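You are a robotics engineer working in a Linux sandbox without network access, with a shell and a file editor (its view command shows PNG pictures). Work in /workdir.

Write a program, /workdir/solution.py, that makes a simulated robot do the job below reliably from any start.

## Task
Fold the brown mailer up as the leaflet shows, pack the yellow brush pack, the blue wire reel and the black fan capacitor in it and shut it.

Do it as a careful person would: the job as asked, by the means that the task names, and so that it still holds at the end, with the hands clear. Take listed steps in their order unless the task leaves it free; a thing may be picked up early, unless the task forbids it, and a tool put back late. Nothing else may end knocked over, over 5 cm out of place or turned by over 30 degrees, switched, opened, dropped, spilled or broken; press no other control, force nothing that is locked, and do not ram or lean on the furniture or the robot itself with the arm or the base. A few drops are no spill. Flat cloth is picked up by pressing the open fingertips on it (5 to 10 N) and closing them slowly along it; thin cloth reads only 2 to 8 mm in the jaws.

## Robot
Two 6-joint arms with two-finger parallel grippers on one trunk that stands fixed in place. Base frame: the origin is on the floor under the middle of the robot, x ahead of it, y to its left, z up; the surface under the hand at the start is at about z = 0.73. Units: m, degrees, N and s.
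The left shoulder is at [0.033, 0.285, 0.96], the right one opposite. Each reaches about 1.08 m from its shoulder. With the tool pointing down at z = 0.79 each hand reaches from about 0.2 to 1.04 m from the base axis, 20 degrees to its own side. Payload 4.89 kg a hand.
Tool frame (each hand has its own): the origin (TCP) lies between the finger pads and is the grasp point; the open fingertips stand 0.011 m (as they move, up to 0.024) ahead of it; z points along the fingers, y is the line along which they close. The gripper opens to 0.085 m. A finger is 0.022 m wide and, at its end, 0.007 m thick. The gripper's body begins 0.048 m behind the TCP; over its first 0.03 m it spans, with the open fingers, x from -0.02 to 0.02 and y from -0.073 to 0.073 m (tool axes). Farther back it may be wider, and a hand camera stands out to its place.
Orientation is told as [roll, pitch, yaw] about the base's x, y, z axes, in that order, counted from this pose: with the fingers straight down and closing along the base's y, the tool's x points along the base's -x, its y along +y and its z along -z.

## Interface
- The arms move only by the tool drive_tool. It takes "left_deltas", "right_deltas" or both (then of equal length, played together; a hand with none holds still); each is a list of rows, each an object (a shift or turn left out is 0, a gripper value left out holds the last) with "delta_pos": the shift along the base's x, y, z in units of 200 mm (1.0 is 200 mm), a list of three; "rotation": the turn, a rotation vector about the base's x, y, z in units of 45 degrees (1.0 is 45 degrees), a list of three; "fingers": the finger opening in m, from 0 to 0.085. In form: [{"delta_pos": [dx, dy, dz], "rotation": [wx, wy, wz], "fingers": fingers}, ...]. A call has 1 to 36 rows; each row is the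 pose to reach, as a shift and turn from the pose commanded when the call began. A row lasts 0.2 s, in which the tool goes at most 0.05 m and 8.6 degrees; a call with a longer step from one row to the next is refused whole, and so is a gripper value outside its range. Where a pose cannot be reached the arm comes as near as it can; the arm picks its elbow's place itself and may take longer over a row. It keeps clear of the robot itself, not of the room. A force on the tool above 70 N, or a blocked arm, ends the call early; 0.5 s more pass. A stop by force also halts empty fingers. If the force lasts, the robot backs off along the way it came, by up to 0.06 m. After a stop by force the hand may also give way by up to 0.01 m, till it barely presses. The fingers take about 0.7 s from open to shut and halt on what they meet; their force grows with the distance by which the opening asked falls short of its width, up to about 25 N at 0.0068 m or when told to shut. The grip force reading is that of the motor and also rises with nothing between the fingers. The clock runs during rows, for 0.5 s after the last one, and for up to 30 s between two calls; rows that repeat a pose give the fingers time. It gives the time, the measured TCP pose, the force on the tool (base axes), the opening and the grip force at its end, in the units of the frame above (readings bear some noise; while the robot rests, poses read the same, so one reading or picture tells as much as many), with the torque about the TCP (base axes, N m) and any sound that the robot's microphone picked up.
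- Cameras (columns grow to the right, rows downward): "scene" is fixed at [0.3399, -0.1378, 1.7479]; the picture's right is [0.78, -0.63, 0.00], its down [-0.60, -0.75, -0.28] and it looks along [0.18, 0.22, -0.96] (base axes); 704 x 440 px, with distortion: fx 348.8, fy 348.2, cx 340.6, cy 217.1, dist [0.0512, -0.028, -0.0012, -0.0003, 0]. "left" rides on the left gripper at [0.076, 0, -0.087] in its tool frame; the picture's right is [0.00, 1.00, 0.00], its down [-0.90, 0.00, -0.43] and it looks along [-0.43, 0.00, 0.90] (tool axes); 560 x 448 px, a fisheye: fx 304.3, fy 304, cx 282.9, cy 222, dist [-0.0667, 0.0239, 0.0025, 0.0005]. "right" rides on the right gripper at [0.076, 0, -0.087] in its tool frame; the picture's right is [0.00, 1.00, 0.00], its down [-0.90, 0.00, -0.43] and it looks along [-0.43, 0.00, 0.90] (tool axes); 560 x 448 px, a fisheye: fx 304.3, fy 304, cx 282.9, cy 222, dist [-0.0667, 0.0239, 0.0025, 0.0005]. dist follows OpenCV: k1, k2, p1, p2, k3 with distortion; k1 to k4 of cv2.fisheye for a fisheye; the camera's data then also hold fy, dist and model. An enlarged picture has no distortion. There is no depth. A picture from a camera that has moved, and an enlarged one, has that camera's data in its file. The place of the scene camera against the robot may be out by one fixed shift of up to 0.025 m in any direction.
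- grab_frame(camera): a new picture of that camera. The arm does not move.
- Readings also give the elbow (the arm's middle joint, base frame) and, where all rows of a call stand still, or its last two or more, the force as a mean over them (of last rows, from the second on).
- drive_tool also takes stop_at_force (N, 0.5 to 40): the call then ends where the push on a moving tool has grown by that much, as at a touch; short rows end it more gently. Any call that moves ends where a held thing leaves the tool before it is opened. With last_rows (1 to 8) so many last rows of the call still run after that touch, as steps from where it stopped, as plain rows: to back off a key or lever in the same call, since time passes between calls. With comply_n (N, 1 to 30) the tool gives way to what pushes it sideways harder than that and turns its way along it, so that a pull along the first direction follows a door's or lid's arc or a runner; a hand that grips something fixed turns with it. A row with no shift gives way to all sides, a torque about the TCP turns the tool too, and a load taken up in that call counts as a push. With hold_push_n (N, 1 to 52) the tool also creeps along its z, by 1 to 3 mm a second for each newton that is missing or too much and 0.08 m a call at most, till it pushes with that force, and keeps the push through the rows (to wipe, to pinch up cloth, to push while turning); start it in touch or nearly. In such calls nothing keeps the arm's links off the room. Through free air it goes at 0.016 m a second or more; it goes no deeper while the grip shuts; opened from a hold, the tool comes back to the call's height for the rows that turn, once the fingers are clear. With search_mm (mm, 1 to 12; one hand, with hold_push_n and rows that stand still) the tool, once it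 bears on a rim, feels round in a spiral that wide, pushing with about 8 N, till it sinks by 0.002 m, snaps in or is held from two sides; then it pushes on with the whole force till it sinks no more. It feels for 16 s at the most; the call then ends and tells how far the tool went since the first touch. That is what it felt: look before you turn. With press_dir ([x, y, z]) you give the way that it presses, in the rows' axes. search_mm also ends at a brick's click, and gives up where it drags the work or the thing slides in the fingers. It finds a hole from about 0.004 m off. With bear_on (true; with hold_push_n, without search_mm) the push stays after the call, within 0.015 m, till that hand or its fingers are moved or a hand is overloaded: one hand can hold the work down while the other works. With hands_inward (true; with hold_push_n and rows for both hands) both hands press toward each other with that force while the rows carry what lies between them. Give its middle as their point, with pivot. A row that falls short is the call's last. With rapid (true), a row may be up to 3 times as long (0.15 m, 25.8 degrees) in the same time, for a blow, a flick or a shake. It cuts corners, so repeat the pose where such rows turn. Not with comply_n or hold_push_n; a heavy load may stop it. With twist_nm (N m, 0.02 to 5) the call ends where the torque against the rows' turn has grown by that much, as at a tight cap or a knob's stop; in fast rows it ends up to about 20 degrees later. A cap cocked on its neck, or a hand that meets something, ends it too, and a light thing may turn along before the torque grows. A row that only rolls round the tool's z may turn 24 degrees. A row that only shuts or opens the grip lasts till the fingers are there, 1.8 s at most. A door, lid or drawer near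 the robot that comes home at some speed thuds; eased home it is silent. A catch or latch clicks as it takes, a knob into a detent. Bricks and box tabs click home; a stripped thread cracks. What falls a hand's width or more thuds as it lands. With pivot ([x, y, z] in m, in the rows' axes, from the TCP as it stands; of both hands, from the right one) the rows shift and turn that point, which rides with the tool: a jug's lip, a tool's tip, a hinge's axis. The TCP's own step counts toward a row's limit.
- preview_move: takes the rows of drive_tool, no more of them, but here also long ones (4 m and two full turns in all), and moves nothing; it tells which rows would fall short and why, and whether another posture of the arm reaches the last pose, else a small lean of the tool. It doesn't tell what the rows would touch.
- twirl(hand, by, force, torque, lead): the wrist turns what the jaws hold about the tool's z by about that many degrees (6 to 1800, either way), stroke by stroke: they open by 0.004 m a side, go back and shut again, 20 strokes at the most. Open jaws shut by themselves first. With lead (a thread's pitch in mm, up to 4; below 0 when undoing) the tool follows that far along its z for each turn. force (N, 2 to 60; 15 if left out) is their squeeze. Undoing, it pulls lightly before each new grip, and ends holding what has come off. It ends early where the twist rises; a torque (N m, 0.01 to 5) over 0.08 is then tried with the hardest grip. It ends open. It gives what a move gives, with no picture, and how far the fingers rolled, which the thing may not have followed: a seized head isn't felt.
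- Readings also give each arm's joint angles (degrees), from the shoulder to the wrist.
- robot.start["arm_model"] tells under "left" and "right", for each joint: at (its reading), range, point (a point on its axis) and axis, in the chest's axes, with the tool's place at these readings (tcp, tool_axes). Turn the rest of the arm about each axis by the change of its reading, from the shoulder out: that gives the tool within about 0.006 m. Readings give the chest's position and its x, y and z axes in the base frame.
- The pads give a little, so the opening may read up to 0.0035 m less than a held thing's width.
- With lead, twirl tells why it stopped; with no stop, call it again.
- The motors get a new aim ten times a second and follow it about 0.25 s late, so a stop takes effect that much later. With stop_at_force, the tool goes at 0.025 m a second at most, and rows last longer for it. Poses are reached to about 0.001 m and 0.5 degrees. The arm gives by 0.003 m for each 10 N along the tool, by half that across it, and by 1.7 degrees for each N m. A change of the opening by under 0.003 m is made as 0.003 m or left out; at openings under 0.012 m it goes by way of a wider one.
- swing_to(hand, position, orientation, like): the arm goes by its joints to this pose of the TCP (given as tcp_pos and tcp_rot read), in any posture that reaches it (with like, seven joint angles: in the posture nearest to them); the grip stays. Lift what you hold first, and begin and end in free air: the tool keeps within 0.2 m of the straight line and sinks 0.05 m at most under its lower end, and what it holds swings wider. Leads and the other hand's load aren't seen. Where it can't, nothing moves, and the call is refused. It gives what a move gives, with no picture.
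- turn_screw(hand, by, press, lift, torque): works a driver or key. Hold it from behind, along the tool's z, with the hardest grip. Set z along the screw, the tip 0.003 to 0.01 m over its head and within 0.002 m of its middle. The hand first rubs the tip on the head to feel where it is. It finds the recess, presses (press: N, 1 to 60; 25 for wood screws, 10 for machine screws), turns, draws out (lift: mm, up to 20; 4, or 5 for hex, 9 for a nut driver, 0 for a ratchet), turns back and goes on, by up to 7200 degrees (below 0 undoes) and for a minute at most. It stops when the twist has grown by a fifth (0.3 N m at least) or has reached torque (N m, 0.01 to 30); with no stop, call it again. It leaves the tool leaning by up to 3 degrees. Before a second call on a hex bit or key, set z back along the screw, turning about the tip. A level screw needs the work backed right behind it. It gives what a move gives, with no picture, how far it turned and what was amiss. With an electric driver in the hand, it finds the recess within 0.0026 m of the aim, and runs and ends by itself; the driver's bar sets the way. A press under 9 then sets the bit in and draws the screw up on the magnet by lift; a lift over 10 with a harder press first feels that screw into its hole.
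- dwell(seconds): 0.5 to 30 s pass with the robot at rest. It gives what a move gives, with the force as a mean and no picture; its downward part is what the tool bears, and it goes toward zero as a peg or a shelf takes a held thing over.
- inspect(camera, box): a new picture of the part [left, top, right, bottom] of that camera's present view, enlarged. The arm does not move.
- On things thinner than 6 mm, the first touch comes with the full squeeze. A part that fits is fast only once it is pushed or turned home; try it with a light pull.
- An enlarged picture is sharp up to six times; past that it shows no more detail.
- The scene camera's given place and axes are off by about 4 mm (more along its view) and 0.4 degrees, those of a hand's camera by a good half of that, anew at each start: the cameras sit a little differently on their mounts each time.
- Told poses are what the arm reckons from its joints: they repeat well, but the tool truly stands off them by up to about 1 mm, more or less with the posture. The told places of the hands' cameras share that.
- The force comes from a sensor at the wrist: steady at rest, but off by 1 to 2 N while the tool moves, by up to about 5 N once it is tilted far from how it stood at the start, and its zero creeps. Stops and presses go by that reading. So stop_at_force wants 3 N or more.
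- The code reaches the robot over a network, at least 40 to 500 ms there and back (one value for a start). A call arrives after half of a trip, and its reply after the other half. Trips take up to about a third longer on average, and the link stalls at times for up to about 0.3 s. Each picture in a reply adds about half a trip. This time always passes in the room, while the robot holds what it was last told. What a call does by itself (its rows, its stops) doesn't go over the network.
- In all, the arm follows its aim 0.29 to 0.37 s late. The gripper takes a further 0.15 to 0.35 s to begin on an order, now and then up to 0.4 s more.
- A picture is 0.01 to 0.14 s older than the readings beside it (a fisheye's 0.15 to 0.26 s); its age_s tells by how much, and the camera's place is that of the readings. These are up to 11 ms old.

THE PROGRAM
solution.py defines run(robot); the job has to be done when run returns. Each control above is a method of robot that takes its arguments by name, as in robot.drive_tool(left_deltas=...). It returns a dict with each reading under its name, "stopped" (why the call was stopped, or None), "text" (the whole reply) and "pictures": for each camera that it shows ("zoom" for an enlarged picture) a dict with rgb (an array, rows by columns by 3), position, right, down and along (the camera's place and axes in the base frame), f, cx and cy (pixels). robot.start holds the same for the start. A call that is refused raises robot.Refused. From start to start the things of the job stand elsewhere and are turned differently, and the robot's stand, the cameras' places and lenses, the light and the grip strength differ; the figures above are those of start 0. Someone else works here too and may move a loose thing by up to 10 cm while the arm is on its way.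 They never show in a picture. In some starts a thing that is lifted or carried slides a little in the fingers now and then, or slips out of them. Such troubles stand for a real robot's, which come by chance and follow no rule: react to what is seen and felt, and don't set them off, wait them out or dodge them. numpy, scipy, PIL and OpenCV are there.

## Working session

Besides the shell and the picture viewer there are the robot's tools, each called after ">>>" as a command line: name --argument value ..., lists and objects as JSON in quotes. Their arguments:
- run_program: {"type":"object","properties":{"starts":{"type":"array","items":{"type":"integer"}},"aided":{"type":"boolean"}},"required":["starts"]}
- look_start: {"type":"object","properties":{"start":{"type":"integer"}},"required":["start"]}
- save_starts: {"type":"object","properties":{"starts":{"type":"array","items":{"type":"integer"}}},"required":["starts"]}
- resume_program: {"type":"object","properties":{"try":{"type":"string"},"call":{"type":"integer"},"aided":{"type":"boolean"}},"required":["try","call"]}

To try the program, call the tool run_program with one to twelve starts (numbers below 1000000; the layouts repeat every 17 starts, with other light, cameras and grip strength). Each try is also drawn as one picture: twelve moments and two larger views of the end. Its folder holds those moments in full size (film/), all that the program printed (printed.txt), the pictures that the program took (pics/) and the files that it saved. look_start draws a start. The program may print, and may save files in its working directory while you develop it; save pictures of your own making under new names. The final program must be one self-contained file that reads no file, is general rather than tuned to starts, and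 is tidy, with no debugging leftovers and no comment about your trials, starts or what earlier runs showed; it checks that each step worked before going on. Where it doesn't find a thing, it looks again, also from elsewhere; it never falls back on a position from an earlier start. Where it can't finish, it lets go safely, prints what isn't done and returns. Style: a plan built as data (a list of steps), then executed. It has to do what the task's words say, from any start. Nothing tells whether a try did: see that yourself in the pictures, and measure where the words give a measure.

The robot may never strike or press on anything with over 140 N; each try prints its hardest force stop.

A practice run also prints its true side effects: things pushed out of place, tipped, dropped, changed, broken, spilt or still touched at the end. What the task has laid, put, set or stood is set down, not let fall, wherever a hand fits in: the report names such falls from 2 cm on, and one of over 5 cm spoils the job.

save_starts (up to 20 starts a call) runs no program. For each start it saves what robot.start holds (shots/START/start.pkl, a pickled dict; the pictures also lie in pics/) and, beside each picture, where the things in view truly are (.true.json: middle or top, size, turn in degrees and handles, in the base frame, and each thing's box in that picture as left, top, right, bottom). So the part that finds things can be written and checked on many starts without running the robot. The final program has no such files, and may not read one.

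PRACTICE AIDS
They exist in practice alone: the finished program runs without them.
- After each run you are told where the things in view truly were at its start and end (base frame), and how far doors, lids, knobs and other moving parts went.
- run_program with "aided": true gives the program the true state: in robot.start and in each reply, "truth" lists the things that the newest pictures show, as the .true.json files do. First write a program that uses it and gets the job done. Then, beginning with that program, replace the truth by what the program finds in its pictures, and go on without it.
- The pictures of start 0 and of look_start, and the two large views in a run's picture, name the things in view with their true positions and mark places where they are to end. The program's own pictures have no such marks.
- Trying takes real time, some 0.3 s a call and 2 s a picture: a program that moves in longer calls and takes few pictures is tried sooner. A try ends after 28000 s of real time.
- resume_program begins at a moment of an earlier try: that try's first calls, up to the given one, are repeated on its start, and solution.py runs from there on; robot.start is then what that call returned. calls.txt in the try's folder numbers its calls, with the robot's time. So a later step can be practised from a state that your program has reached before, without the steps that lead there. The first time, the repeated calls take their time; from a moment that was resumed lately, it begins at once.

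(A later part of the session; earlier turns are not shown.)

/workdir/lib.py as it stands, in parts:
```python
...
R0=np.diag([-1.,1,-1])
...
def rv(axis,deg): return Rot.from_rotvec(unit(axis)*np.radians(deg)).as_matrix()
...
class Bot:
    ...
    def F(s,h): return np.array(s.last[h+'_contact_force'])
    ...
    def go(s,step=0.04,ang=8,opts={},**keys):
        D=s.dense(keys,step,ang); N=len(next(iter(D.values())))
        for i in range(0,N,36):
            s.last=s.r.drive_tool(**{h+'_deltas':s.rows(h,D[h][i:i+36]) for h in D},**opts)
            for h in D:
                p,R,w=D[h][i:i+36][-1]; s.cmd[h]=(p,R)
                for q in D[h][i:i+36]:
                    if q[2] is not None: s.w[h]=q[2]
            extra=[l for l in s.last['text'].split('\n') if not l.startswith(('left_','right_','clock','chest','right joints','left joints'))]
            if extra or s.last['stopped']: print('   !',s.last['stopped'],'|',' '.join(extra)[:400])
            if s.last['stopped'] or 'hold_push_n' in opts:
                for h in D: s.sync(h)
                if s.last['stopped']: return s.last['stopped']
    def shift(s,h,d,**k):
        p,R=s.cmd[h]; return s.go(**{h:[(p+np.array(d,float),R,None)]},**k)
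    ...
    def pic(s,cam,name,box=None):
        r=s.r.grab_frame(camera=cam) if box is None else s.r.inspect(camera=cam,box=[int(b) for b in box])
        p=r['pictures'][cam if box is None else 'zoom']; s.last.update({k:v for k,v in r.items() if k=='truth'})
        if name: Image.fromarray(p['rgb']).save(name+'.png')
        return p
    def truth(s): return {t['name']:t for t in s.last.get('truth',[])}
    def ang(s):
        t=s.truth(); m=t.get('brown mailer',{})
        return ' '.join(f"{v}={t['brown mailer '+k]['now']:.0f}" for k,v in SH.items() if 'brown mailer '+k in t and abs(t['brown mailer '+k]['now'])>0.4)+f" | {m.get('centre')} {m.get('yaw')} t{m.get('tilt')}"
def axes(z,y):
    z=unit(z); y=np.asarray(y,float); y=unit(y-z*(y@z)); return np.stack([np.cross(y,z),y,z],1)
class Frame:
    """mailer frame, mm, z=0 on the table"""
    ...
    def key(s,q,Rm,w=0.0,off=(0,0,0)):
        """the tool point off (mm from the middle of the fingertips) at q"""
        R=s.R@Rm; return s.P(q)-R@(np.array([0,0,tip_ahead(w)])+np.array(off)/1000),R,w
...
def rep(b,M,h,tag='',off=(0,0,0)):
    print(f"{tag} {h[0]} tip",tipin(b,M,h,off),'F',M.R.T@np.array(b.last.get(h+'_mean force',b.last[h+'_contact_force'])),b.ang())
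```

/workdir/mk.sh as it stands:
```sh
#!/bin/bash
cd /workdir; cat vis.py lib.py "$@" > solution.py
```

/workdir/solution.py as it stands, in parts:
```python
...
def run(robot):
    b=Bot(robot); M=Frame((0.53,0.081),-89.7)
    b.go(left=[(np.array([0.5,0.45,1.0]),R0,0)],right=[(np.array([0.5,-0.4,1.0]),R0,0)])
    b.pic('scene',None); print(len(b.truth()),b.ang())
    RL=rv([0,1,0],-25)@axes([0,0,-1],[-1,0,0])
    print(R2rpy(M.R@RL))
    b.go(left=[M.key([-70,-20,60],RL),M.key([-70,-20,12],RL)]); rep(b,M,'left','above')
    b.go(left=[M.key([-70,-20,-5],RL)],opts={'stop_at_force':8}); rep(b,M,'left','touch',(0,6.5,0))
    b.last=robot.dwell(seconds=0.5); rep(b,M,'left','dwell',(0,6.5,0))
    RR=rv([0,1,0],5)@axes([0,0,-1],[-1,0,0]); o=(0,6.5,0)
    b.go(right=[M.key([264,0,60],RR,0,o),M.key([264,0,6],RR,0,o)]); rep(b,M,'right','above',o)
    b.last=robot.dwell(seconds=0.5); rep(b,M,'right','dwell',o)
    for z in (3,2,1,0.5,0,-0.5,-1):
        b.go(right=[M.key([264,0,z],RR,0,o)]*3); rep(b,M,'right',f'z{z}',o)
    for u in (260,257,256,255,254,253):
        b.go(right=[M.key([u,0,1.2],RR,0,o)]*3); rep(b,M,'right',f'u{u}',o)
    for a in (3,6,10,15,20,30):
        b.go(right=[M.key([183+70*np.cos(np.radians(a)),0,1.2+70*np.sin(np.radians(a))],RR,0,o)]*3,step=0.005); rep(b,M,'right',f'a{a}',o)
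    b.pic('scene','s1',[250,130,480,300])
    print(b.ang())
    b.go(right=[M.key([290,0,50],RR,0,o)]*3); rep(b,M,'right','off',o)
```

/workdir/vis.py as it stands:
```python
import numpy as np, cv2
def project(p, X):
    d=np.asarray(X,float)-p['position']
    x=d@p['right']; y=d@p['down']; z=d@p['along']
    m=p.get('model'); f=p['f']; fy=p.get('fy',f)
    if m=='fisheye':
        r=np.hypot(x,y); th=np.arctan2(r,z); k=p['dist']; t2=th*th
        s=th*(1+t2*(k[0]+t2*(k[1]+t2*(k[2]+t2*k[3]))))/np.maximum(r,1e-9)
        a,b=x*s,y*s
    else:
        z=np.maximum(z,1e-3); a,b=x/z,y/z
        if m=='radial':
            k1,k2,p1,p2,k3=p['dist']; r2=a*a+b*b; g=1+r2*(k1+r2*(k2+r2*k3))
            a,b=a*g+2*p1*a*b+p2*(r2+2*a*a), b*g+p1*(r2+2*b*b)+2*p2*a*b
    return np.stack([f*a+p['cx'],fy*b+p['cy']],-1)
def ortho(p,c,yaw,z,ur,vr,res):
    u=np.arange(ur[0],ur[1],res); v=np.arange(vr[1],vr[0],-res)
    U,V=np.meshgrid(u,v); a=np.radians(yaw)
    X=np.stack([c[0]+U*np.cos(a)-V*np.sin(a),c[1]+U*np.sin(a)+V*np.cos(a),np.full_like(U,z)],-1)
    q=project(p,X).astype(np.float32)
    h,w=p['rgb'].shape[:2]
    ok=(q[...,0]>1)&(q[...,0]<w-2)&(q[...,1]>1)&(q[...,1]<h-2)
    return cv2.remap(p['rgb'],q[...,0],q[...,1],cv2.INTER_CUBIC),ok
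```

>>> run_program --starts '[4]' --aided true

```text
start 4: the program ran to its end; ended at 43 s after 28 calls; force stops 0; side effects: spares box is still touched; picture: runs/007_start4/film.png
truly, at the start (base frame, m): brown mailer middle [0.53, 0.081, 0.731], turned -90.0 degrees; yellow brush pack middle [0.509, -0.268, 0.738], turned -179.0 degrees; brown mailer inside top [0.534, 0.081, 0.733], turned -90.0 degrees; blue wire reel middle [0.604, -0.215, 0.738], turned -136.0 degrees; black fan capacitor middle [0.59, 0.395, 0.738], turned 106.0 degrees; brown mailer right inner wall middle [0.531, -0.138, 0.731], turned to 0.0 degrees (shut 90.0, open 0.0); brown mailer right back ear middle [0.63, -0.047, 0.731], turned to 0.0 degrees (shut 90.0, open 0.0); brown mailer right wall top middle [0.531, -0.099, 0.731], turned to 0.0 degrees (shut 90.0, open 0.0); brown mailer right lid wing middle [0.73, -0.037, 0.731], turned to 0.0 degrees (shut 90.0, open 0.0); brown mailer right outer wall middle [0.531, -0.059, 0.731], turned to 0.0 degrees (shut 90.0, open 0.0); brown mailer left outer wall middle [0.529, 0.221, 0.731], turned to 0.0 degrees (shut 90.0, open 0.0); brown mailer left wall top middle [0.529, 0.261, 0.731], turned to 0.0 degrees (shut 90.0, open 0.0); brown mailer left front ear middle [0.43, 0.21, 0.731], turned to -0.0 degrees (shut 90.0, open 0.0); brown mailer left inner wall middle [0.529, 0.3, 0.731], turned to 0.0 degrees (shut 90.0, open 0.0); brown mailer left back ear middle [0.628, 0.211, 0.731], turned to 0.0 degrees (shut 90.0, open 0.0); brown mailer front wall middle [0.429, 0.081, 0.731], turned to 0.0 degrees (shut 90.0, open 0.0)
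truly, at the end (base frame, m): brown mailer middle [0.53, 0.081, 0.731], turned -90.0 degrees; yellow brush pack middle [0.509, -0.268, 0.738], turned -179.0 degrees; brown mailer inside top [0.534, 0.081, 0.733], turned -90.0 degrees; blue wire reel middle [0.604, -0.215, 0.738], turned -136.0 degrees; black fan capacitor middle [0.59, 0.395, 0.738], turned 106.0 degrees; brown mailer left outer wall middle [0.529, 0.221, 0.731], turned to 0.0 degrees (shut 90.0, open 0.0); brown mailer left front ear middle [0.43, 0.21, 0.732], turned to 0.0 degrees (shut 90.0, open 0.0); brown mailer left wall top middle [0.529, 0.261, 0.732], turned to -0.0 degrees (shut 90.0, open 0.0); brown mailer right inner wall middle [0.531, -0.138, 0.732], turned to -0.0 degrees (shut 90.0, open 0.0); brown mailer front wall middle [0.429, 0.081, 0.732], turned to 0.0 degrees (shut 90.0, open 0.0); brown mailer left back ear middle [0.628, 0.211, 0.732], turned to 0.0 degrees (shut 90.0, open 0.0); brown mailer right wall top middle [0.531, -0.099, 0.732], turned to -0.0 degrees (shut 90.0, open 0.0); brown mailer left inner wall middle [0.529, 0.3, 0.732], turned to -0.0 degrees (shut 90.0, open 0.0); brown mailer back wall middle [0.63, 0.082, 0.731], turned to 0.0 degrees (shut 90.0, open 0.0); brown mailer right outer wall middle [0.53, -0.059, 0.731], turned to 0.0 degrees (shut 90.0, open 0.0); brown mailer right front ear middle [0.431, -0.048, 0.732], turned to -0.0 degrees (shut 90.0, open 0.0)
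truly, parts that move: brown mailer right inner wall turns from 90 (shut) to 0 (open) degrees: 0 at the start, 0 to 0 on the way, -0 at the end; brown mailer right back ear turns from 90 (shut) to 0 (open) degrees: 0 at the start, 0 to 0 on the way, -0 at the end; brown mailer right wall top turns from 90 (shut) to 0 (open) degrees: 0 at the start, 0 to 0 on the way, -0 at the end; brown mailer right lid wing turns from 90 (shut) to 0 (open) degrees: 0 at the start, 0 to 0 on the way, 0 at the end; brown mailer right outer wall turns from 90 (shut) to 0 (open) degrees: 0 at the start, 0 to 0 on the way, 0 at the end; brown mailer left outer wall turns from 90 (shut) to 0 (open) degrees: 0 at the start, 0 to 0 on the way, 0 at the end; brown mailer left wall top turns from 90 (shut) to 0 (open) degrees: 0 at the start, 0 to 0 on the way, -0 at the end; brown mailer left front ear turns from 90 (shut) to 0 (open) degrees: -0 at the start, -0 to -0 on the way, 0 at the end
53, 0.081, 0.731] -90.0 t0
[-25.000000000000004, 0.0, 0.29999999999999405]
above l tip [-69.9 -20.6  12.1] F [ 1.6 -0.3  0.5]  | [0.53, 0.081, 0.731] -90.0 t0
   ! stopped in row 1 (left hand): the force on the tool changed by as much as was asked; the commanded pose now lies on the row's line, as far along as the tool got | stopped in row 1 (left hand): the force on the tool changed by as much as was asked; the commanded pose now lies on the row's line, as far along as the tool got
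touch l tip [-76.2 -20.    0.8] F [ 0.8 -0.1  3.7]  | [0.53, 0.081, 0.731] -90.0 t0
dwell l tip [-76.1 -20.1   0.8] F [ 0.9 -0.4  3.5]  | [0.53, 0.081, 0.731] -90.0 t0
above r tip [263.7  -0.3   6.1] F [-0.8  0.3  0.7]  | [0.53, 0.081, 0.731] -90.0 t0
dwell r tip [263.7  -0.3   6.1] F [-0.6  0.2  0.5]  | [0.53, 0.081, 0.731] -90.0 t0
z3 r tip [263.7  -0.5   3.2] F [-0.4  0.   0.5]  | [0.53, 0.081, 0.731] -90.0 t0
z2 r tip [263.7  -0.5   1.9] F [-0.5 -0.1  0.4]  | [0.53, 0.081, 0.731] -90.0 t0
z1 r tip [263.8  -0.8   1.2] F [-0.7 -0.1  0.4]  | [0.53, 0.081, 0.731] -90.0 t0
z0.5 r tip [263.8  -0.6   0.2] F [-0.9 -0.2  1. ]  | [0.53, 0.081, 0.731] -90.0 t0
z0 r tip [263.8  -0.6   0.2] F [-0.9 -0.1  0.9]  | [0.53, 0.081, 0.731] -90.0 t0
z-0.5 r tip [263.8  -0.6   0.2] F [-1.  -0.4  3.1]  | [0.53, 0.081, 0.731] -90.0 t0
z-1 r tip [263.8  -0.6   0.1] F [-0.9 -0.8  5. ]  | [0.53, 0.081, 0.731] -90.0 t0
u260 r tip [259.3  -0.2   1. ] F [ 0.1 -0.2  0.5]  | [0.53, 0.081, 0.731] -90.0 t0
u257 r tip [256.9  -0.    1.3] F [ 0.2 -0.5  0.7]  | [0.53, 0.081, 0.731] -90.0 t0
u256 r tip [256.1  -0.3   1.2] F [ 0.3 -0.5  0.6]  | [0.53, 0.081, 0.731] -90.0 t0
u255 r tip [254.7   0.2   1.1] F [-0.  -0.3  0.4]  | [0.53, 0.081, 0.731] -90.0 t0
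u254 r tip [253.7   0.    1. ] F [-0.   0.   0.4]  | [0.53, 0.081, 0.731] -90.0 t0
u253 r tip [253.   -0.8   1.2] F [-0.1  0.   0.1]  | [0.53, 0.081, 0.731] -90.0 t0
a3 r tip [252.6   0.3   4.3] F [-0.3 -0.1 -0.2]  | [0.53, 0.081, 0.731] -90.0 t0
a6 r tip [252.5   0.    8.4] F [-0.1 -0.2 -0.1]  | [0.53, 0.081, 0.731] -90.0 t0
a10 r tip [251.5  -0.4  12.6] F [-0.1  0.3 -0.4]  | [0.53, 0.081, 0.731] -90.0 t0
a15 r tip [250.1   0.3  18.6] F [-0.3  0.1 -0.1]  | [0.53, 0.081, 0.731] -90.0 t0
a20 r tip [248.7  -0.6  24.8] F [-0.  -0.  -0.1]  | [0.53, 0.081, 0.731] -90.0 t0
a30 r tip [242.7  -0.3  36.3] F [-0.2 -0.2 -0.4]  | [0.53, 0.081, 0.731] -90.0 t0
 | [0.53, 0.081, 0.731] -90.0 t0
off r tip [289.7   0.3  49.9] F [ 0.  -0.5  0.2]  | [0.53, 0.081, 0.731] -90.0 t0
```

```bash
cd /workdir; python3 - <<'E'
s=open('lib.py').read()
s=s.replace("""if extra or s.last['stopped']: print('   !',s.last['stopped'],'|',' '.join(extra)[:400])""","""ex=' '.join(extra).replace("the force on the tool changed by as much as was asked; the commanded pose now lies on the row's line, as far along as the tool got",'touch')
            if ex: print('   !',ex[:300])""")
open('lib.py','w').write(s)
E
cat > ex/e2.py <<'E'
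def run(robot):
    b=Bot(robot); M=Frame((0.53,0.081),-89.7)
    b.go(left=[(np.array([0.5,0.45,1.0]),R0,0)],right=[(np.array([0.5,-0.4,1.0]),R0,0)])
    b.pic('scene',None)
    RL=rv([0,1,0],-25)@axes([0,0,-1],[-1,0,0])
    b.go(left=[M.key([-70,-20,60],RL),M.key([-70,-20,12],RL)])
    b.go(left=[M.key([-70,-20,-5],RL)],opts={'stop_at_force':8})
    b.shift('left',[0,0,-0.003]); rep(b,M,'left','hold')
    RR=axes([0,0,-1],[-1,0,0]); o=(0,6.5,0)
    b.go(right=[M.key([264,0,60],RR,0,o),M.key([264,0,6],RR,0,o)])
    for z in (0.5,-0.5,-1.5,-2.5):
        b.go(right=[M.key([264,0,z],RR,0,o)]*3); rep(b,M,'right',f'z{z}',o)
    for u in (260,255,254,253,252,251,250,249):
        b.go(right=[M.key([u,0,-0.3],RR,0,o)]*3); rep(b,M,'right',f'u{u}',o)
        if abs((M.R.T@b.F('right'))[0])>4: break
    r=u-183
    b.pic('right','c1',[200,200,360,330])
    for a in (3,6,10,15,20,30):
        b.go(right=[M.key([183+r*np.cos(np.radians(a)),0,-0.3+r*np.sin(np.radians(a))],RR,0,o)]*3,step=0.005); rep(b,M,'right',f'a{a}',o)
    b.pic('scene',None)
    print(b.ang())
    b.go(right=[M.key([290,0,50],RR,0,o)]*3); rep(b,M,'right','off',o)
E
./mk.sh ex/e2.py
```

```text
(no output)
```

>>> run_program --starts '[4]' --aided true

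```text
start 4: the program ran to its end; ended at 38 s after 25 calls; force stops 0; side effects: spares box is still touched; picture: runs/008_start4/film.png
truly, at the start (base frame, m): brown mailer middle [0.53, 0.081, 0.731], turned -90.0 degrees; yellow brush pack middle [0.509, -0.268, 0.738], turned -179.0 degrees; brown mailer inside top [0.534, 0.081, 0.733], turned -90.0 degrees; blue wire reel middle [0.604, -0.215, 0.738], turned -136.0 degrees; black fan capacitor middle [0.59, 0.395, 0.738], turned 106.0 degrees; brown mailer right inner wall middle [0.531, -0.138, 0.731], turned to 0.0 degrees (shut 90.0, open 0.0); brown mailer right back ear middle [0.63, -0.047, 0.731], turned to 0.0 degrees (shut 90.0, open 0.0); brown mailer right wall top middle [0.531, -0.099, 0.731], turned to 0.0 degrees (shut 90.0, open 0.0); brown mailer right lid wing middle [0.73, -0.037, 0.731], turned to 0.0 degrees (shut 90.0, open 0.0); brown mailer right outer wall middle [0.531, -0.059, 0.731], turned to 0.0 degrees (shut 90.0, open 0.0); brown mailer left outer wall middle [0.529, 0.221, 0.731], turned to 0.0 degrees (shut 90.0, open 0.0); brown mailer left wall top middle [0.529, 0.261, 0.731], turned to 0.0 degrees (shut 90.0, open 0.0); brown mailer left front ear middle [0.43, 0.21, 0.731], turned to -0.0 degrees (shut 90.0, open 0.0); brown mailer left inner wall middle [0.529, 0.3, 0.731], turned to 0.0 degrees (shut 90.0, open 0.0); brown mailer left back ear middle [0.628, 0.211, 0.731], turned to 0.0 degrees (shut 90.0, open 0.0); brown mailer front wall middle [0.429, 0.081, 0.731], turned to 0.0 degrees (shut 90.0, open 0.0)
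truly, at the end (base frame, m): brown mailer middle [0.53, 0.083, 0.731], turned -90.0 degrees; yellow brush pack middle [0.509, -0.268, 0.738], turned -179.0 degrees; brown mailer inside top [0.534, 0.083, 0.733], turned -90.0 degrees; blue wire reel middle [0.604, -0.215, 0.738], turned -136.0 degrees; black fan capacitor middle [0.59, 0.395, 0.738], turned 106.0 degrees; brown mailer left outer wall middle [0.529, 0.223, 0.731], turned to 0.0 degrees (shut 90.0, open 0.0); brown mailer left front ear middle [0.43, 0.211, 0.732], turned to 0.0 degrees (shut 90.0, open 0.0); brown mailer left wall top middle [0.529, 0.263, 0.732], turned to -0.0 degrees (shut 90.0, open 0.0); brown mailer right inner wall middle [0.531, -0.136, 0.732], turned to -0.0 degrees (shut 90.0, open 0.0); brown mailer front wall middle [0.43, 0.082, 0.732], turned to 0.0 degrees (shut 90.0, open 0.0); brown mailer left back ear middle [0.629, 0.212, 0.732], turned to 0.0 degrees (shut 90.0, open 0.0); brown mailer right wall top middle [0.53, -0.097, 0.732], turned to -0.3 degrees (shut 90.0, open 0.0); brown mailer left inner wall middle [0.529, 0.302, 0.732], turned to -0.0 degrees (shut 90.0, open 0.0); brown mailer back wall middle [0.631, 0.083, 0.731], turned to -0.0 degrees (shut 90.0, open 0.0); brown mailer right outer wall middle [0.53, -0.057, 0.732], turned to 0.2 degrees (shut 90.0, open 0.0); brown mailer right back ear middle [0.629, -0.046, 0.732], turned to 0.0 degrees (shut 90.0, open 0.0)
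truly, parts that move: brown mailer right inner wall turns from 90 (shut) to 0 (open) degrees: 0 at the start, 0 to 11.8 on the way, -0 at the end; brown mailer right back ear turns from 90 (shut) to 0 (open) degrees: 0 at the start, 0 to 0 on the way, 0 at the end; brown mailer right wall top turns from 90 (shut) to 0 (open) degrees: 0 at the start, -0.3 to 11.8 on the way, -0.3 at the end; brown mailer right lid wing turns from 90 (shut) to 0 (open) degrees: 0 at the start, 0 to 0 on the way, 0 at the end; brown mailer right outer wall turns from 90 (shut) to 0 (open) degrees: 0 at the start, 0 to 2.8 on the way, 0.2 at the end; brown mailer left outer wall turns from 90 (shut) to 0 (open) degrees: 0 at the start, 0 to 0 on the way, 0 at the end; brown mailer left wall top turns from 90 (shut) to 0 (open) degrees: 0 at the start, 0 to 0 on the way, -0 at the end; brown mailer left front ear turns from 90 (shut) to 0 (open) degrees: -0 at the start, -0 to -0 on the way, 0 at the end
   ! stopped in row 1 (left hand): touch
hold l tip [-70.3 -20.3   3.2] F [ 0.9 -0.9  7.8]  | [0.53, 0.081, 0.731] -90.0 t0
z0.5 r tip [263.5  -0.4   0.5] F [-0.1 -0.3  0.2]  | [0.53, 0.081, 0.731] -90.0 t0
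z-0.5 r tip [263.7  -0.6  -0.4] F [-0.1 -0.2  0.3]  | [0.53, 0.081, 0.731] -90.0 t0
z-1.5 r tip [263.6  -0.5  -0.5] F [-0.1  0.1  2.5]  | [0.53, 0.081, 0.731] -90.0 t0
z-2.5 r tip [263.6  -0.5  -0.6] F [ 0.1 -0.3  5.6]  | [0.53, 0.081, 0.731] -90.0 t0
u260 r tip [259.7  -0.2  -0.8] F [ 0.  -0.4  0.6]  | [0.53, 0.081, 0.731] -90.0 t0
u255 r tip [254.4   0.1  -0.5] F [ 0.  -0.2  0.1]  | [0.53, 0.081, 0.731] -90.0 t0
u254 r tip [254.5   0.1  -0.5] F [ 0.2 -0.2  0.2]  | [0.53, 0.081, 0.731] -90.0 t0
u253 r tip [252.9   0.5   0. ] F [ 0.5 -0.4 -0.2]  | [0.53, 0.081, 0.731] -90.0 t0
u252 r tip [252.5  -0.    0. ] F [ 2.8  0.3 -0.4]  | [0.53, 0.081, 0.731] -90.0 t0
u251 r tip [251.5   0.1  -0.2] F [ 5.  -0.4  0.2]  | [0.53, 0.082, 0.731] -90.0 t0
a3 r tip [251.6  -0.2   2.7] F [3.9 0.3 0.2] ro=1 rt=0 | [0.53, 0.082, 0.731] -90.0 t0
a6 r tip [251.3   0.1   6.7] F [ 3.4 -0.3  0.2] ro=1 rt=1 ri=1 | [0.53, 0.082, 0.731] -90.0 t0
a10 r tip [250.7  -0.   11.4] F [ 4.4 -0.2  0.3] ro=2 rt=3 ri=2 | [0.53, 0.082, 0.731] -90.0 t0
a15 r tip [249.5  -0.   16.9] F [4.7 0.5 0.7] ro=2 rt=4 ri=4 | [0.53, 0.082, 0.731] -90.0 t0
a20 r tip [248.2   0.   23. ] F [ 5.  -0.1  0.3] ro=3 rt=6 ri=6 | [0.53, 0.083, 0.731] -90.0 t0
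a30 r tip [243.2  -0.   33.9] F [6.2 0.3 1.2] ro=2 rt=12 ri=12 | [0.53, 0.083, 0.731] -90.0 t0
ro=2 rt=12 ri=12 | [0.53, 0.083, 0.731] -90.0 t0
off r tip [289.6   0.1  49.8] F [ 0.4 -0.2  0.3]  | [0.53, 0.083, 0.731] -90.0 t0
```

```bash
cd /workdir; cat > ex/e3.py <<'E'
def run(robot):
    b=Bot(robot); M=Frame((0.53,0.081),-89.7,0.7294)
    b.go(left=[(np.array([0.5,0.45,1.0]),R0,0)],right=[(np.array([0.5,-0.4,1.0]),R0,0)])
    b.pic('scene',None)
    RL=rv([0,1,0],-35)@axes([0,0,-1],[-1,0,0])
    b.go(left=[M.key([-70,30,60],RL),M.key([-70,30,12],RL)])
    b.go(left=[M.key([-70,30,-5],RL)],opts={'stop_at_force':8})
    b.shift('left',[0,0,-0.005]); rep(b,M,'left','hold')
    RR=axes([0,0,-1],[-1,0,0]); o=(-11,0,0); U=50
    b.go(right=[M.key([U,-145,60],RR,0,o),M.key([U,-145,0.3],RR,0,o)])
    for u in (138,137,136,135,134,133,132,131):
        b.go(right=[M.key([U,-u,0.3],RR,0,o)]*3); rep(b,M,'right',f'u{u}',o)
        if abs((M.R.T@b.F('right'))[1])>3: break
    r=u-64
    def K(a,r,tilt=0,z0=0.3): return M.key([U,-64-r*np.cos(np.radians(a)),z0+r*np.sin(np.radians(a))],rv([1,0,0],tilt)@RR,0,o)
    for a in (5,10,20,30,40):
        b.go(right=[K(a-2.5,r)]+[K(a,r)]*3,step=0.005); rep(b,M,'right',f'a{a}',o)
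    for a,rr in ((45,68),(50,60)):
        b.go(right=[K(a,rr,20)]*3,step=0.005); rep(b,M,'right',f'a{a}',o)
    a0=50
    for top in (60,90,120,150,172):
        for a in range(a0,top+1,15):
            b.go(right=[K(a-7,55,20,3)]+[K(a,55,20,3)]*3,step=0.01); rep(b,M,'right',f'a{a}',o)
        b.go(right=[K(top,55,20,3)]*3,step=0.01); rep(b,M,'right',f'TOP {top}',o)
        b.go(right=[K(a,55,20,3) for a in np.arange(top,20,-8)]+[K(20,55,20,3)]*3,step=0.01); rep(b,M,'right',f'released',o)
        a0=top
    b.last=robot.dwell(seconds=20); rep(b,M,'right','20s',o)
E
./mk.sh ex/e3.py
```

```text
(no output)
```

>>> run_program --starts '[4]' --aided true

```text
start 4: the program ran to its end; ended at 103 s after 40 calls; force stops 0; side effects: spares box is still touched; picture: runs/009_start4/film.png
truly, at the start (base frame, m): brown mailer middle [0.53, 0.081, 0.731], turned -90.0 degrees; yellow brush pack middle [0.509, -0.268, 0.738], turned -179.0 degrees; brown mailer inside top [0.534, 0.081, 0.733], turned -90.0 degrees; blue wire reel middle [0.604, -0.215, 0.738], turned -136.0 degrees; black fan capacitor middle [0.59, 0.395, 0.738], turned 106.0 degrees; brown mailer right inner wall middle [0.531, -0.138, 0.731], turned to 0.0 degrees (shut 90.0, open 0.0); brown mailer right back ear middle [0.63, -0.047, 0.731], turned to 0.0 degrees (shut 90.0, open 0.0); brown mailer right wall top middle [0.531, -0.099, 0.731], turned to 0.0 degrees (shut 90.0, open 0.0); brown mailer right lid wing middle [0.73, -0.037, 0.731], turned to 0.0 degrees (shut 90.0, open 0.0); brown mailer right outer wall middle [0.531, -0.059, 0.731], turned to 0.0 degrees (shut 90.0, open 0.0); brown mailer left outer wall middle [0.529, 0.221, 0.731], turned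 to 0.0 degrees (shut 90.0, open 0.0); brown mailer left wall top middle [0.529, 0.261, 0.731], turned to 0.0 degrees (shut 90.0, open 0.0); brown mailer left front ear middle [0.43, 0.21, 0.731], turned to -0.0 degrees (shut 90.0, open 0.0); brown mailer left inner wall middle [0.529, 0.3, 0.731], turned to 0.0 degrees (shut 90.0, open 0.0); brown mailer left back ear middle [0.628, 0.211, 0.731], turned to 0.0 degrees (shut 90.0, open 0.0); brown mailer front wall middle [0.429, 0.081, 0.731], turned to 0.0 degrees (shut 90.0, open 0.0)
truly, at the end (base frame, m): brown mailer middle [0.531, 0.081, 0.731], turned -89.0 degrees; yellow brush pack middle [0.509, -0.268, 0.738], turned -179.0 degrees; brown mailer inside top [0.535, 0.081, 0.733], turned -89.0 degrees; blue wire reel middle [0.604, -0.215, 0.738], turned -136.0 degrees; black fan capacitor middle [0.59, 0.395, 0.738], turned 106.0 degrees; brown mailer left outer wall middle [0.529, 0.221, 0.731], turned to 0.0 degrees (shut 90.0, open 0.0); brown mailer front wall middle [0.43, 0.08, 0.732], turned to 0.7 degrees (shut 90.0, open 0.0); brown mailer left back ear middle [0.628, 0.211, 0.732], turned to 0.0 degrees (shut 90.0, open 0.0); brown mailer right front ear middle [0.433, -0.049, 0.732], turned to -0.0 degrees (shut 90.0, open 0.0); brown mailer left wall top middle [0.529, 0.261, 0.732], turned to -0.0 degrees (shut 90.0, open 0.0); brown mailer back wall middle [0.631, 0.082, 0.731], turned to 0.0 degrees (shut 90.0, open 0.0); brown mailer left front ear middle [0.43, 0.209, 0.732], turned to -0.0 degrees (shut 90.0, open 0.0); brown mailer left inner wall middle [0.528, 0.3, 0.732], turned to -0.0 degrees (shut 90.0, open 0.0); brown mailer right outer wall middle [0.532, -0.059, 0.732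], turned to -0.0 degrees (shut 90.0, open 0.0); brown mailer left lid wing middle [0.729, 0.203, 0.731], turned to 0.0 degrees (shut 90.0, open 0.0); brown mailer lid middle [0.73, 0.083, 0.732], turned to -0.0 degrees (shut 90.0, open 0.0)
truly, parts that move: brown mailer right inner wall turns from 90 (shut) to 0 (open) degrees: 0 at the start, 0 to 0 on the way, 0 at the end; brown mailer right back ear turns from 90 (shut) to 0 (open) degrees: 0 at the start, 0 to 0 on the way, 0 at the end; brown mailer right wall top turns from 90 (shut) to 0 (open) degrees: 0 at the start, 0 to 0 on the way, -0 at the end; brown mailer right lid wing turns from 90 (shut) to 0 (open) degrees: 0 at the start, 0 to 0 on the way, 0 at the end; brown mailer right outer wall turns from 90 (shut) to 0 (open) degrees: 0 at the start, 0 to 0 on the way, -0 at the end; brown mailer left outer wall turns from 90 (shut) to 0 (open) degrees: 0 at the start, 0 to 0 on the way, 0 at the end; brown mailer left wall top turns from 90 (shut) to 0 (open) degrees: 0 at the start, 0 to 0 on the way, -0 at the end; brown mailer left front ear turns from 90 (shut) to 0 (open) degrees: -0 at the start, -0 to -0 on the way, -0 at the end
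-89.0 t0
a20 r tip [  50.  -130.7   24.8] F [-0.2 -0.1 -0.1] F=1 | [0.531, 0.081, 0.731] -89.0 t0
a30 r tip [  49.7 -125.8   35.4] F [ 0.3 -0.  -0.2] F=1 | [0.531, 0.081, 0.731] -89.0 t0
a40 r tip [  49.8 -118.8   45.7] F [-0.1 -0.5 -0.3] F=1 | [0.531, 0.081, 0.731] -89.0 t0
a45 r tip [  49.8 -112.7   48.5] F [-0.4 -0.6  0.2] F=1 | [0.531, 0.081, 0.731] -89.0 t0
a50 r tip [  50.  -102.9   46. ] F [-0.1 -1.1 -0.3] F=1 | [0.531, 0.081, 0.731] -89.0 t0
a50 r tip [ 49.7 -99.9  44.6] F [-0.  -0.8 -0.5] F=1 | [0.531, 0.081, 0.731] -89.0 t0
TOP 60 r tip [ 50.  -92.   50.2] F [-0.1 -0.6 -0.9] F=1 | [0.531, 0.081, 0.731] -89.0 t0
released r tip [  50.2 -115.9   22.2] F [-0.2 -0.3 -0.9] F=1 | [0.531, 0.081, 0.731] -89.0 t0
a60 r tip [ 49.9 -92.1  50.7] F [ 0.1 -1.  -0.7] F=1 | [0.531, 0.081, 0.731] -89.0 t0
a75 r tip [ 50.3 -78.5  55.7] F [-0.  -0.6 -0.8] F=1 | [0.531, 0.081, 0.731] -89.0 t0
a90 r tip [ 50.2 -64.2  58.2] F [-0.4 -0.8 -0.8] F=1 | [0.531, 0.081, 0.731] -89.0 t0
TOP 90 r tip [ 50.2 -64.2  58.2] F [-0.5 -0.9 -0.8] F=1 | [0.531, 0.081, 0.731] -89.0 t0
released r tip [  50.4 -116.    21.8] F [-0.6 -0.3 -0.6] F=1 | [0.531, 0.081, 0.731] -89.0 t0
a90 r tip [ 49.9 -64.7  57.7] F [-0.5 -0.7 -0.8] F=1 | [0.531, 0.081, 0.731] -89.0 t0
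a105 r tip [ 49.9 -50.3  56.2] F [-0.1 -0.9 -0.8] F=1 | [0.531, 0.081, 0.731] -89.0 t0
a120 r tip [ 49.9 -36.6  50.6] F [-0.3 -1.  -0.5] F=1 | [0.531, 0.081, 0.731] -89.0 t0
TOP 120 r tip [ 50.  -36.5  50.6] F [-0.4 -1.3 -0.5] F=1 | [0.531, 0.081, 0.731] -89.0 t0
released r tip [  49.5 -116.1   21.6] F [-0.2 -0.6 -0.3] F=1 | [0.531, 0.081, 0.731] -89.0 t0
a120 r tip [ 49.9 -36.4  50.4] F [-0.4 -0.8 -0.8] F=1 | [0.531, 0.081, 0.731] -89.0 t0
a135 r tip [ 50.2 -25.4  41.5] F [-0.2 -0.8 -0.4] F=1 | [0.531, 0.081, 0.731] -89.0 t0
a150 r tip [ 49.7 -16.8  30.5] F [ 0.2 -0.7 -0.6] F=1 | [0.531, 0.081, 0.731] -89.0 t0
TOP 150 r tip [ 49.7 -16.8  30.5] F [ 0.2 -0.8 -0.6] F=1 | [0.531, 0.081, 0.731] -89.0 t0
released r tip [  49.2 -116.    21.6] F [-0.6 -0.6 -0.3] F=1 | [0.531, 0.081, 0.731] -89.0 t0
a150 r tip [ 49.4 -16.7  30.3] F [-0.2 -0.2 -0.3] F=1 | [0.531, 0.081, 0.731] -89.0 t0
a165 r tip [ 49.2 -11.1  17. ] F [ 0.2 -0.6 -0.6] F=1 | [0.531, 0.081, 0.731] -89.0 t0
TOP 172 r tip [ 49.9 -10.   10.7] F [-0.4 -1.  -0.7] F=1 | [0.531, 0.081, 0.731] -89.0 t0
released r tip [  49.9 -116.2   21.6] F [ 0.1 -0.5 -0.5] F=1 | [0.531, 0.081, 0.731] -89.0 t0
20s r tip [  49.9 -116.2   21.6] F [ 0.4 -0.6 -0.6] F=1 | [0.531, 0.081, 0.731] -89.0 t0
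```

```bash
cd /workdir; head -14 runs/009_start4/printed.txt
```

```text
   ! stopped in row 1 (left hand): touch
hold l tip [-70.7  30.1   4. ] F [ 2.2 -3.2 12.7]  | [0.53, 0.081, 0.731] -90.0 t0
u138 r tip [  49.3 -138.3    0.4] F [-0.4 -0.2  0.5]  | [0.53, 0.081, 0.731] -90.0 t0
u137 r tip [  49.9 -137.2    0.6] F [-0.2 -0.4  0.1]  | [0.53, 0.081, 0.731] -90.0 t0
u136 r tip [  49.8 -136.9    0.7] F [ 0.4 -2.   0.3]  | [0.53, 0.081, 0.731] -90.0 t0
u135 r tip [  50.2 -136.3    0.5] F [ 0.2 -3.2  0.8]  | [0.53, 0.081, 0.731] -89.0 t0
a5 r tip [  50.  -135.7    6.2] F [ 0.1 -2.1 -0.5] F=3 | [0.531, 0.081, 0.731] -89.0 t0
a10 r tip [  49.3 -134.2   12.6] F [ 0.2 -0.2 -0.2] F=1 | [0.531, 0.081, 0.731] -89.0 t0
a20 r tip [  50.  -130.7   24.8] F [-0.2 -0.1 -0.1] F=1 | [0.531, 0.081, 0.731] -89.0 t0
a30 r tip [  49.7 -125.8   35.4] F [ 0.3 -0.  -0.2] F=1 | [0.531, 0.081, 0.731] -89.0 t0
a40 r tip [  49.8 -118.8   45.7] F [-0.1 -0.5 -0.3] F=1 | [0.531, 0.081, 0.731] -89.0 t0
a45 r tip [  49.8 -112.7   48.5] F [-0.4 -0.6  0.2] F=1 | [0.531, 0.081, 0.731] -89.0 t0
a50 r tip [  50.  -102.9   46. ] F [-0.1 -1.1 -0.3] F=1 | [0.531, 0.081, 0.731] -89.0 t0
a50 r tip [ 49.7 -99.9  44.6] F [-0.  -0.8 -0.5] F=1 | [0.531, 0.081, 0.731] -89.0 t0
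```

```bash
cd /workdir; cat > ex/e3.py <<'E'
def run(robot):
    b=Bot(robot); M=Frame((0.53,0.081),-89.7,0.7294)
    b.go(left=[(np.array([0.5,0.45,1.0]),R0,0.085)],right=[(np.array([0.5,-0.4,1.0]),R0,0)])
    b.pic('scene',None)
    RL=rv([1,0,0],-30)@axes([0,0,-1],[-1,0,0]); W=0.085
    b.go(left=[M.key([-20,35,60],RL,W),M.key([-20,35,14],RL,W)])
    b.go(left=[M.key([-20,35,-5],RL,W)],opts={'stop_at_force':8})
    b.shift('left',[0,0,-0.005]); rep(b,M,'left','hold')
    RR=axes([0,0,-1],[-1,0,0]); o=(-11,0,0); U=30
    b.go(right=[M.key([U,-145,60],RR,0,o),M.key([U,-145,0.3],RR,0,o)])
    for u in (136,135,134,133,132,131):
        b.go(right=[M.key([U,-u,0.3],RR,0,o)]*3); rep(b,M,'right',f'u{u}',o)
        if abs((M.R.T@b.F('right'))[1])>7: break
    r=u-64
    def K(a,r,tilt=0,z0=0.3): return M.key([U,-64-r*np.cos(np.radians(a)),z0+r*np.sin(np.radians(a))],rv([1,0,0],tilt)@RR,0,o)
    for a in (5,10,20,30,40):
        b.go(right=[K(a-2.5,r)]+[K(a,r)]*3,step=0.005); rep(b,M,'right',f'a{a}',o)
    if b.truth()['brown mailer front wall']['now']<20: return
    for a,rr in ((45,68),(50,60)):
        b.go(right=[K(a,rr,20)]*3,step=0.005); rep(b,M,'right',f'a{a}',o)
    a0=50
    for top in (60,90,120,150,172):
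        for a in range(a0,top,15):
            b.go(right=[K(a-7,55,20,3)]+[K(a,55,20,3)]*3,step=0.01); rep(b,M,'right',f'a{a}',o)
        b.go(right=[K(top,55,20,3)]*3,step=0.01); rep(b,M,'right',f'TOP {top}',o)
        b.go(right=[K(a,55,20,3) for a in np.arange(top,20,-8)]+[K(20,55,20,3)]*3,step=0.01); rep(b,M,'right',f'released',o)
        b.go(right=[K(a,55,20,3) for a in np.arange(20,top-7,8)],step=0.01)
        a0=top
    b.go(right=[K(a,55,20,3) for a in np.arange(top,20,-8)]+[K(20,55,20,3)]*3,step=0.01); rep(b,M,'right',f'released',o)
    b.last=robot.dwell(seconds=20); rep(b,M,'right','20s',o)
E
python3 - <<'E'
s=open('/workdir/lib.py').read()
s=s.replace("""f" | {m.get('centre')} {m.get('yaw')} t{m.get('tilt')}\"""","""f" | {' '.join(str(int(round(x*1000))) for x in m.get('centre',[]))} {m.get('yaw')} t{m.get('tilt')}\"""")
open('/workdir/lib.py','w').write(s)
E
./mk.sh ex/e3.py
```

```text
(no output)
```

>>> run_program --starts '[4]' --aided true

```text
start 4: the program ran to its end; ended at 27 s after 15 calls; force stops 0; side effects: spares box is still touched; picture: runs/010_start4/film.png
truly, at the start (base frame, m): brown mailer middle [0.53, 0.081, 0.731], turned -90.0 degrees; yellow brush pack middle [0.509, -0.268, 0.738], turned -179.0 degrees; brown mailer inside top [0.534, 0.081, 0.733], turned -90.0 degrees; blue wire reel middle [0.604, -0.215, 0.738], turned -136.0 degrees; black fan capacitor middle [0.59, 0.395, 0.738], turned 106.0 degrees; brown mailer right inner wall middle [0.531, -0.138, 0.731], turned to 0.0 degrees (shut 90.0, open 0.0); brown mailer right back ear middle [0.63, -0.047, 0.731], turned to 0.0 degrees (shut 90.0, open 0.0); brown mailer right wall top middle [0.531, -0.099, 0.731], turned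 to 0.0 degrees (shut 90.0, open 0.0); brown mailer right lid wing middle [0.73, -0.037, 0.731], turned to 0.0 degrees (shut 90.0, open 0.0); brown mailer right outer wall middle [0.531, -0.059, 0.731], turned to 0.0 degrees (shut 90.0, open 0.0); brown mailer left outer wall middle [0.529, 0.221, 0.731], turned to 0.0 degrees (shut 90.0, open 0.0); brown mailer left wall top middle [0.529, 0.261, 0.731], turned to 0.0 degrees (shut 90.0, open 0.0); brown mailer left front ear middle [0.43, 0.21, 0.731], turned to -0.0 degrees (shut 90.0, open 0.0); brown mailer left inner wall middle [0.529, 0.3, 0.731], turned to 0.0 degrees (shut 90.0, open 0.0); brown mailer left back ear middle [0.628, 0.211, 0.731], turned to 0.0 degrees (shut 90.0, open 0.0); brown mailer front wall middle [0.429, 0.081, 0.731], turned to 0.0 degrees (shut 90.0, open 0.0)
truly, at the end (base frame, m): brown mailer middle [0.532, 0.081, 0.731], turned -89.0 degrees; yellow brush pack middle [0.509, -0.268, 0.738], turned -179.0 degrees; brown mailer inside top [0.536, 0.081, 0.733], turned -89.0 degrees; blue wire reel middle [0.604, -0.215, 0.738], turned -136.0 degrees; black fan capacitor middle [0.59, 0.395, 0.738], turned 106.0 degrees; brown mailer back wall middle [0.633, 0.082, 0.731], turned to 0.0 degrees (shut 90.0, open 0.0); brown mailer front wall middle [0.432, 0.08, 0.732], turned to -0.0 degrees (shut 90.0, open 0.0); brown mailer right front ear middle [0.435, -0.049, 0.732], turned to 0.0 degrees (shut 90.0, open 0.0); brown mailer left back ear middle [0.63, 0.211, 0.732], turned to 0.0 degrees (shut 90.0, open 0.0); brown mailer left outer wall middle [0.53, 0.221, 0.732], turned to 0.0 degrees (shut 90.0, open 0.0); brown mailer right back ear middle [0.633, -0.047, 0.732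], turned to 0.0 degrees (shut 90.0, open 0.0); brown mailer lid middle [0.732, 0.084, 0.732], turned to 0.0 degrees (shut 90.0, open 0.0); brown mailer right outer wall middle [0.534, -0.059, 0.732], turned to 0.0 degrees (shut 90.0, open 0.0); brown mailer left wall top middle [0.53, 0.261, 0.732], turned to -0.0 degrees (shut 90.0, open 0.0); brown mailer left front ear middle [0.431, 0.209, 0.732], turned to 0.0 degrees (shut 90.0, open 0.0); brown mailer left lid wing middle [0.73, 0.203, 0.732], turned to 0.0 degrees (shut 90.0, open 0.0)
truly, parts that move: brown mailer right inner wall turns from 90 (shut) to 0 (open) degrees: 0 at the start, 0 to 0 on the way, 0 at the end; brown mailer right back ear turns from 90 (shut) to 0 (open) degrees: 0 at the start, 0 to 0 on the way, 0 at the end; brown mailer right wall top turns from 90 (shut) to 0 (open) degrees: 0 at the start, 0 to 0 on the way, -0 at the end; brown mailer right lid wing turns from 90 (shut) to 0 (open) degrees: 0 at the start, 0 to 0 on the way, 0 at the end; brown mailer right outer wall turns from 90 (shut) to 0 (open) degrees: 0 at the start, 0 to 0.1 on the way, 0 at the end; brown mailer left outer wall turns from 90 (shut) to 0 (open) degrees: 0 at the start, 0 to 0 on the way, 0 at the end; brown mailer left wall top turns from 90 (shut) to 0 (open) degrees: 0 at the start, 0 to 0 on the way, -0 at the end; brown mailer left front ear turns from 90 (shut) to 0 (open) degrees: -0 at the start, -0 to -0 on the way, 0 at the end
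   ! stopped in row 1 (left hand): touch
hold l tip [-20.   34.7   8.4] F [ 0.6 -1.9 13.4]  | 530 81 731 -90.0 t0
u136 r tip [  29.4 -136.8    0.8] F [ 0.4 -1.9  0.4]  | 530 81 731 -90.0 t0
u135 r tip [  29.6 -136.2    0.7] F [ 0.4 -4.2  0.6]  | 531 81 731 -90.0 t0
u134 r tip [  29.8 -135.7    0.7] F [ 0.5 -5.3  0.6]  | 531 81 731 -89.0 t0
u133 r tip [  29.8 -134.7    0.4] F [ 1.1 -6.8  0.9]  | 532 81 731 -89.0 t0
a5 r tip [  29.6 -134.5    5.6] F [ 1.3 -4.6 -1.1] F=4 | 532 81 732 -89.0 t0
a10 r tip [  29.8 -133.9   11.7] F [ 0.2 -5.1 -1.9] F=6 B=1 | 532 81 732 -89.0 t1
a20 r tip [  29.5 -129.2   24.2] F [ 0.  -0.4 -0.1]  | 532 81 731 -89.0 t0
a30 r tip [  30.  -124.1   34.7] F [-0.5 -0.1 -0.4]  | 532 81 731 -89.0 t0
a40 r tip [  29.3 -116.8   44.7] F [-0.2 -0.1  0.2]  | 532 81 731 -89.0 t0
```

```bash
cd /workdir; head -16 $(ls -d runs/* | tail -1)/printed.txt
```

```text
   ! stopped in row 1 (left hand): touch
hold l tip [-20.   34.7   8.4] F [ 0.6 -1.9 13.4]  | 530 81 731 -90.0 t0
u136 r tip [  29.4 -136.8    0.8] F [ 0.4 -1.9  0.4]  | 530 81 731 -90.0 t0
u135 r tip [  29.6 -136.2    0.7] F [ 0.4 -4.2  0.6]  | 531 81 731 -90.0 t0
u134 r tip [  29.8 -135.7    0.7] F [ 0.5 -5.3  0.6]  | 531 81 731 -89.0 t0
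u133 r tip [  29.8 -134.7    0.4] F [ 1.1 -6.8  0.9]  | 532 81 731 -89.0 t0
a5 r tip [  29.6 -134.5    5.6] F [ 1.3 -4.6 -1.1] F=4 | 532 81 732 -89.0 t0
a10 r tip [  29.8 -133.9   11.7] F [ 0.2 -5.1 -1.9] F=6 B=1 | 532 81 732 -89.0 t1
a20 r tip [  29.5 -129.2   24.2] F [ 0.  -0.4 -0.1]  | 532 81 731 -89.0 t0
a30 r tip [  30.  -124.1   34.7] F [-0.5 -0.1 -0.4]  | 532 81 731 -89.0 t0
a40 r tip [  29.3 -116.8   44.7] F [-0.2 -0.1  0.2]  | 532 81 731 -89.0 t0
```

```bash
cd /workdir; python3 - <<'E'
s=open('ex/e3.py').read()
s=s.replace("[-20,35,","[-10,20,").replace("[0,0,-0.005]","[0,0,-0.011]").replace("(136,135,134,133,132,131)","(134,132,131,130,129)").replace("[1])>7","[1])>11").replace("U=30","U=25")
s=s.replace("    if b.truth()['brown mailer front wall']['now']<20: return\n","").replace("rep(b,M,'right',f'a{a}',o)\n    for a,rr","rep(b,M,'right',f'a{a}',o)\n        if b.truth()['brown mailer front wall']['now']<2: return\n    for a,rr")
open('ex/e3.py','w').write(s)
E
./mk.sh ex/e3.py
```

```text
(no output)
```

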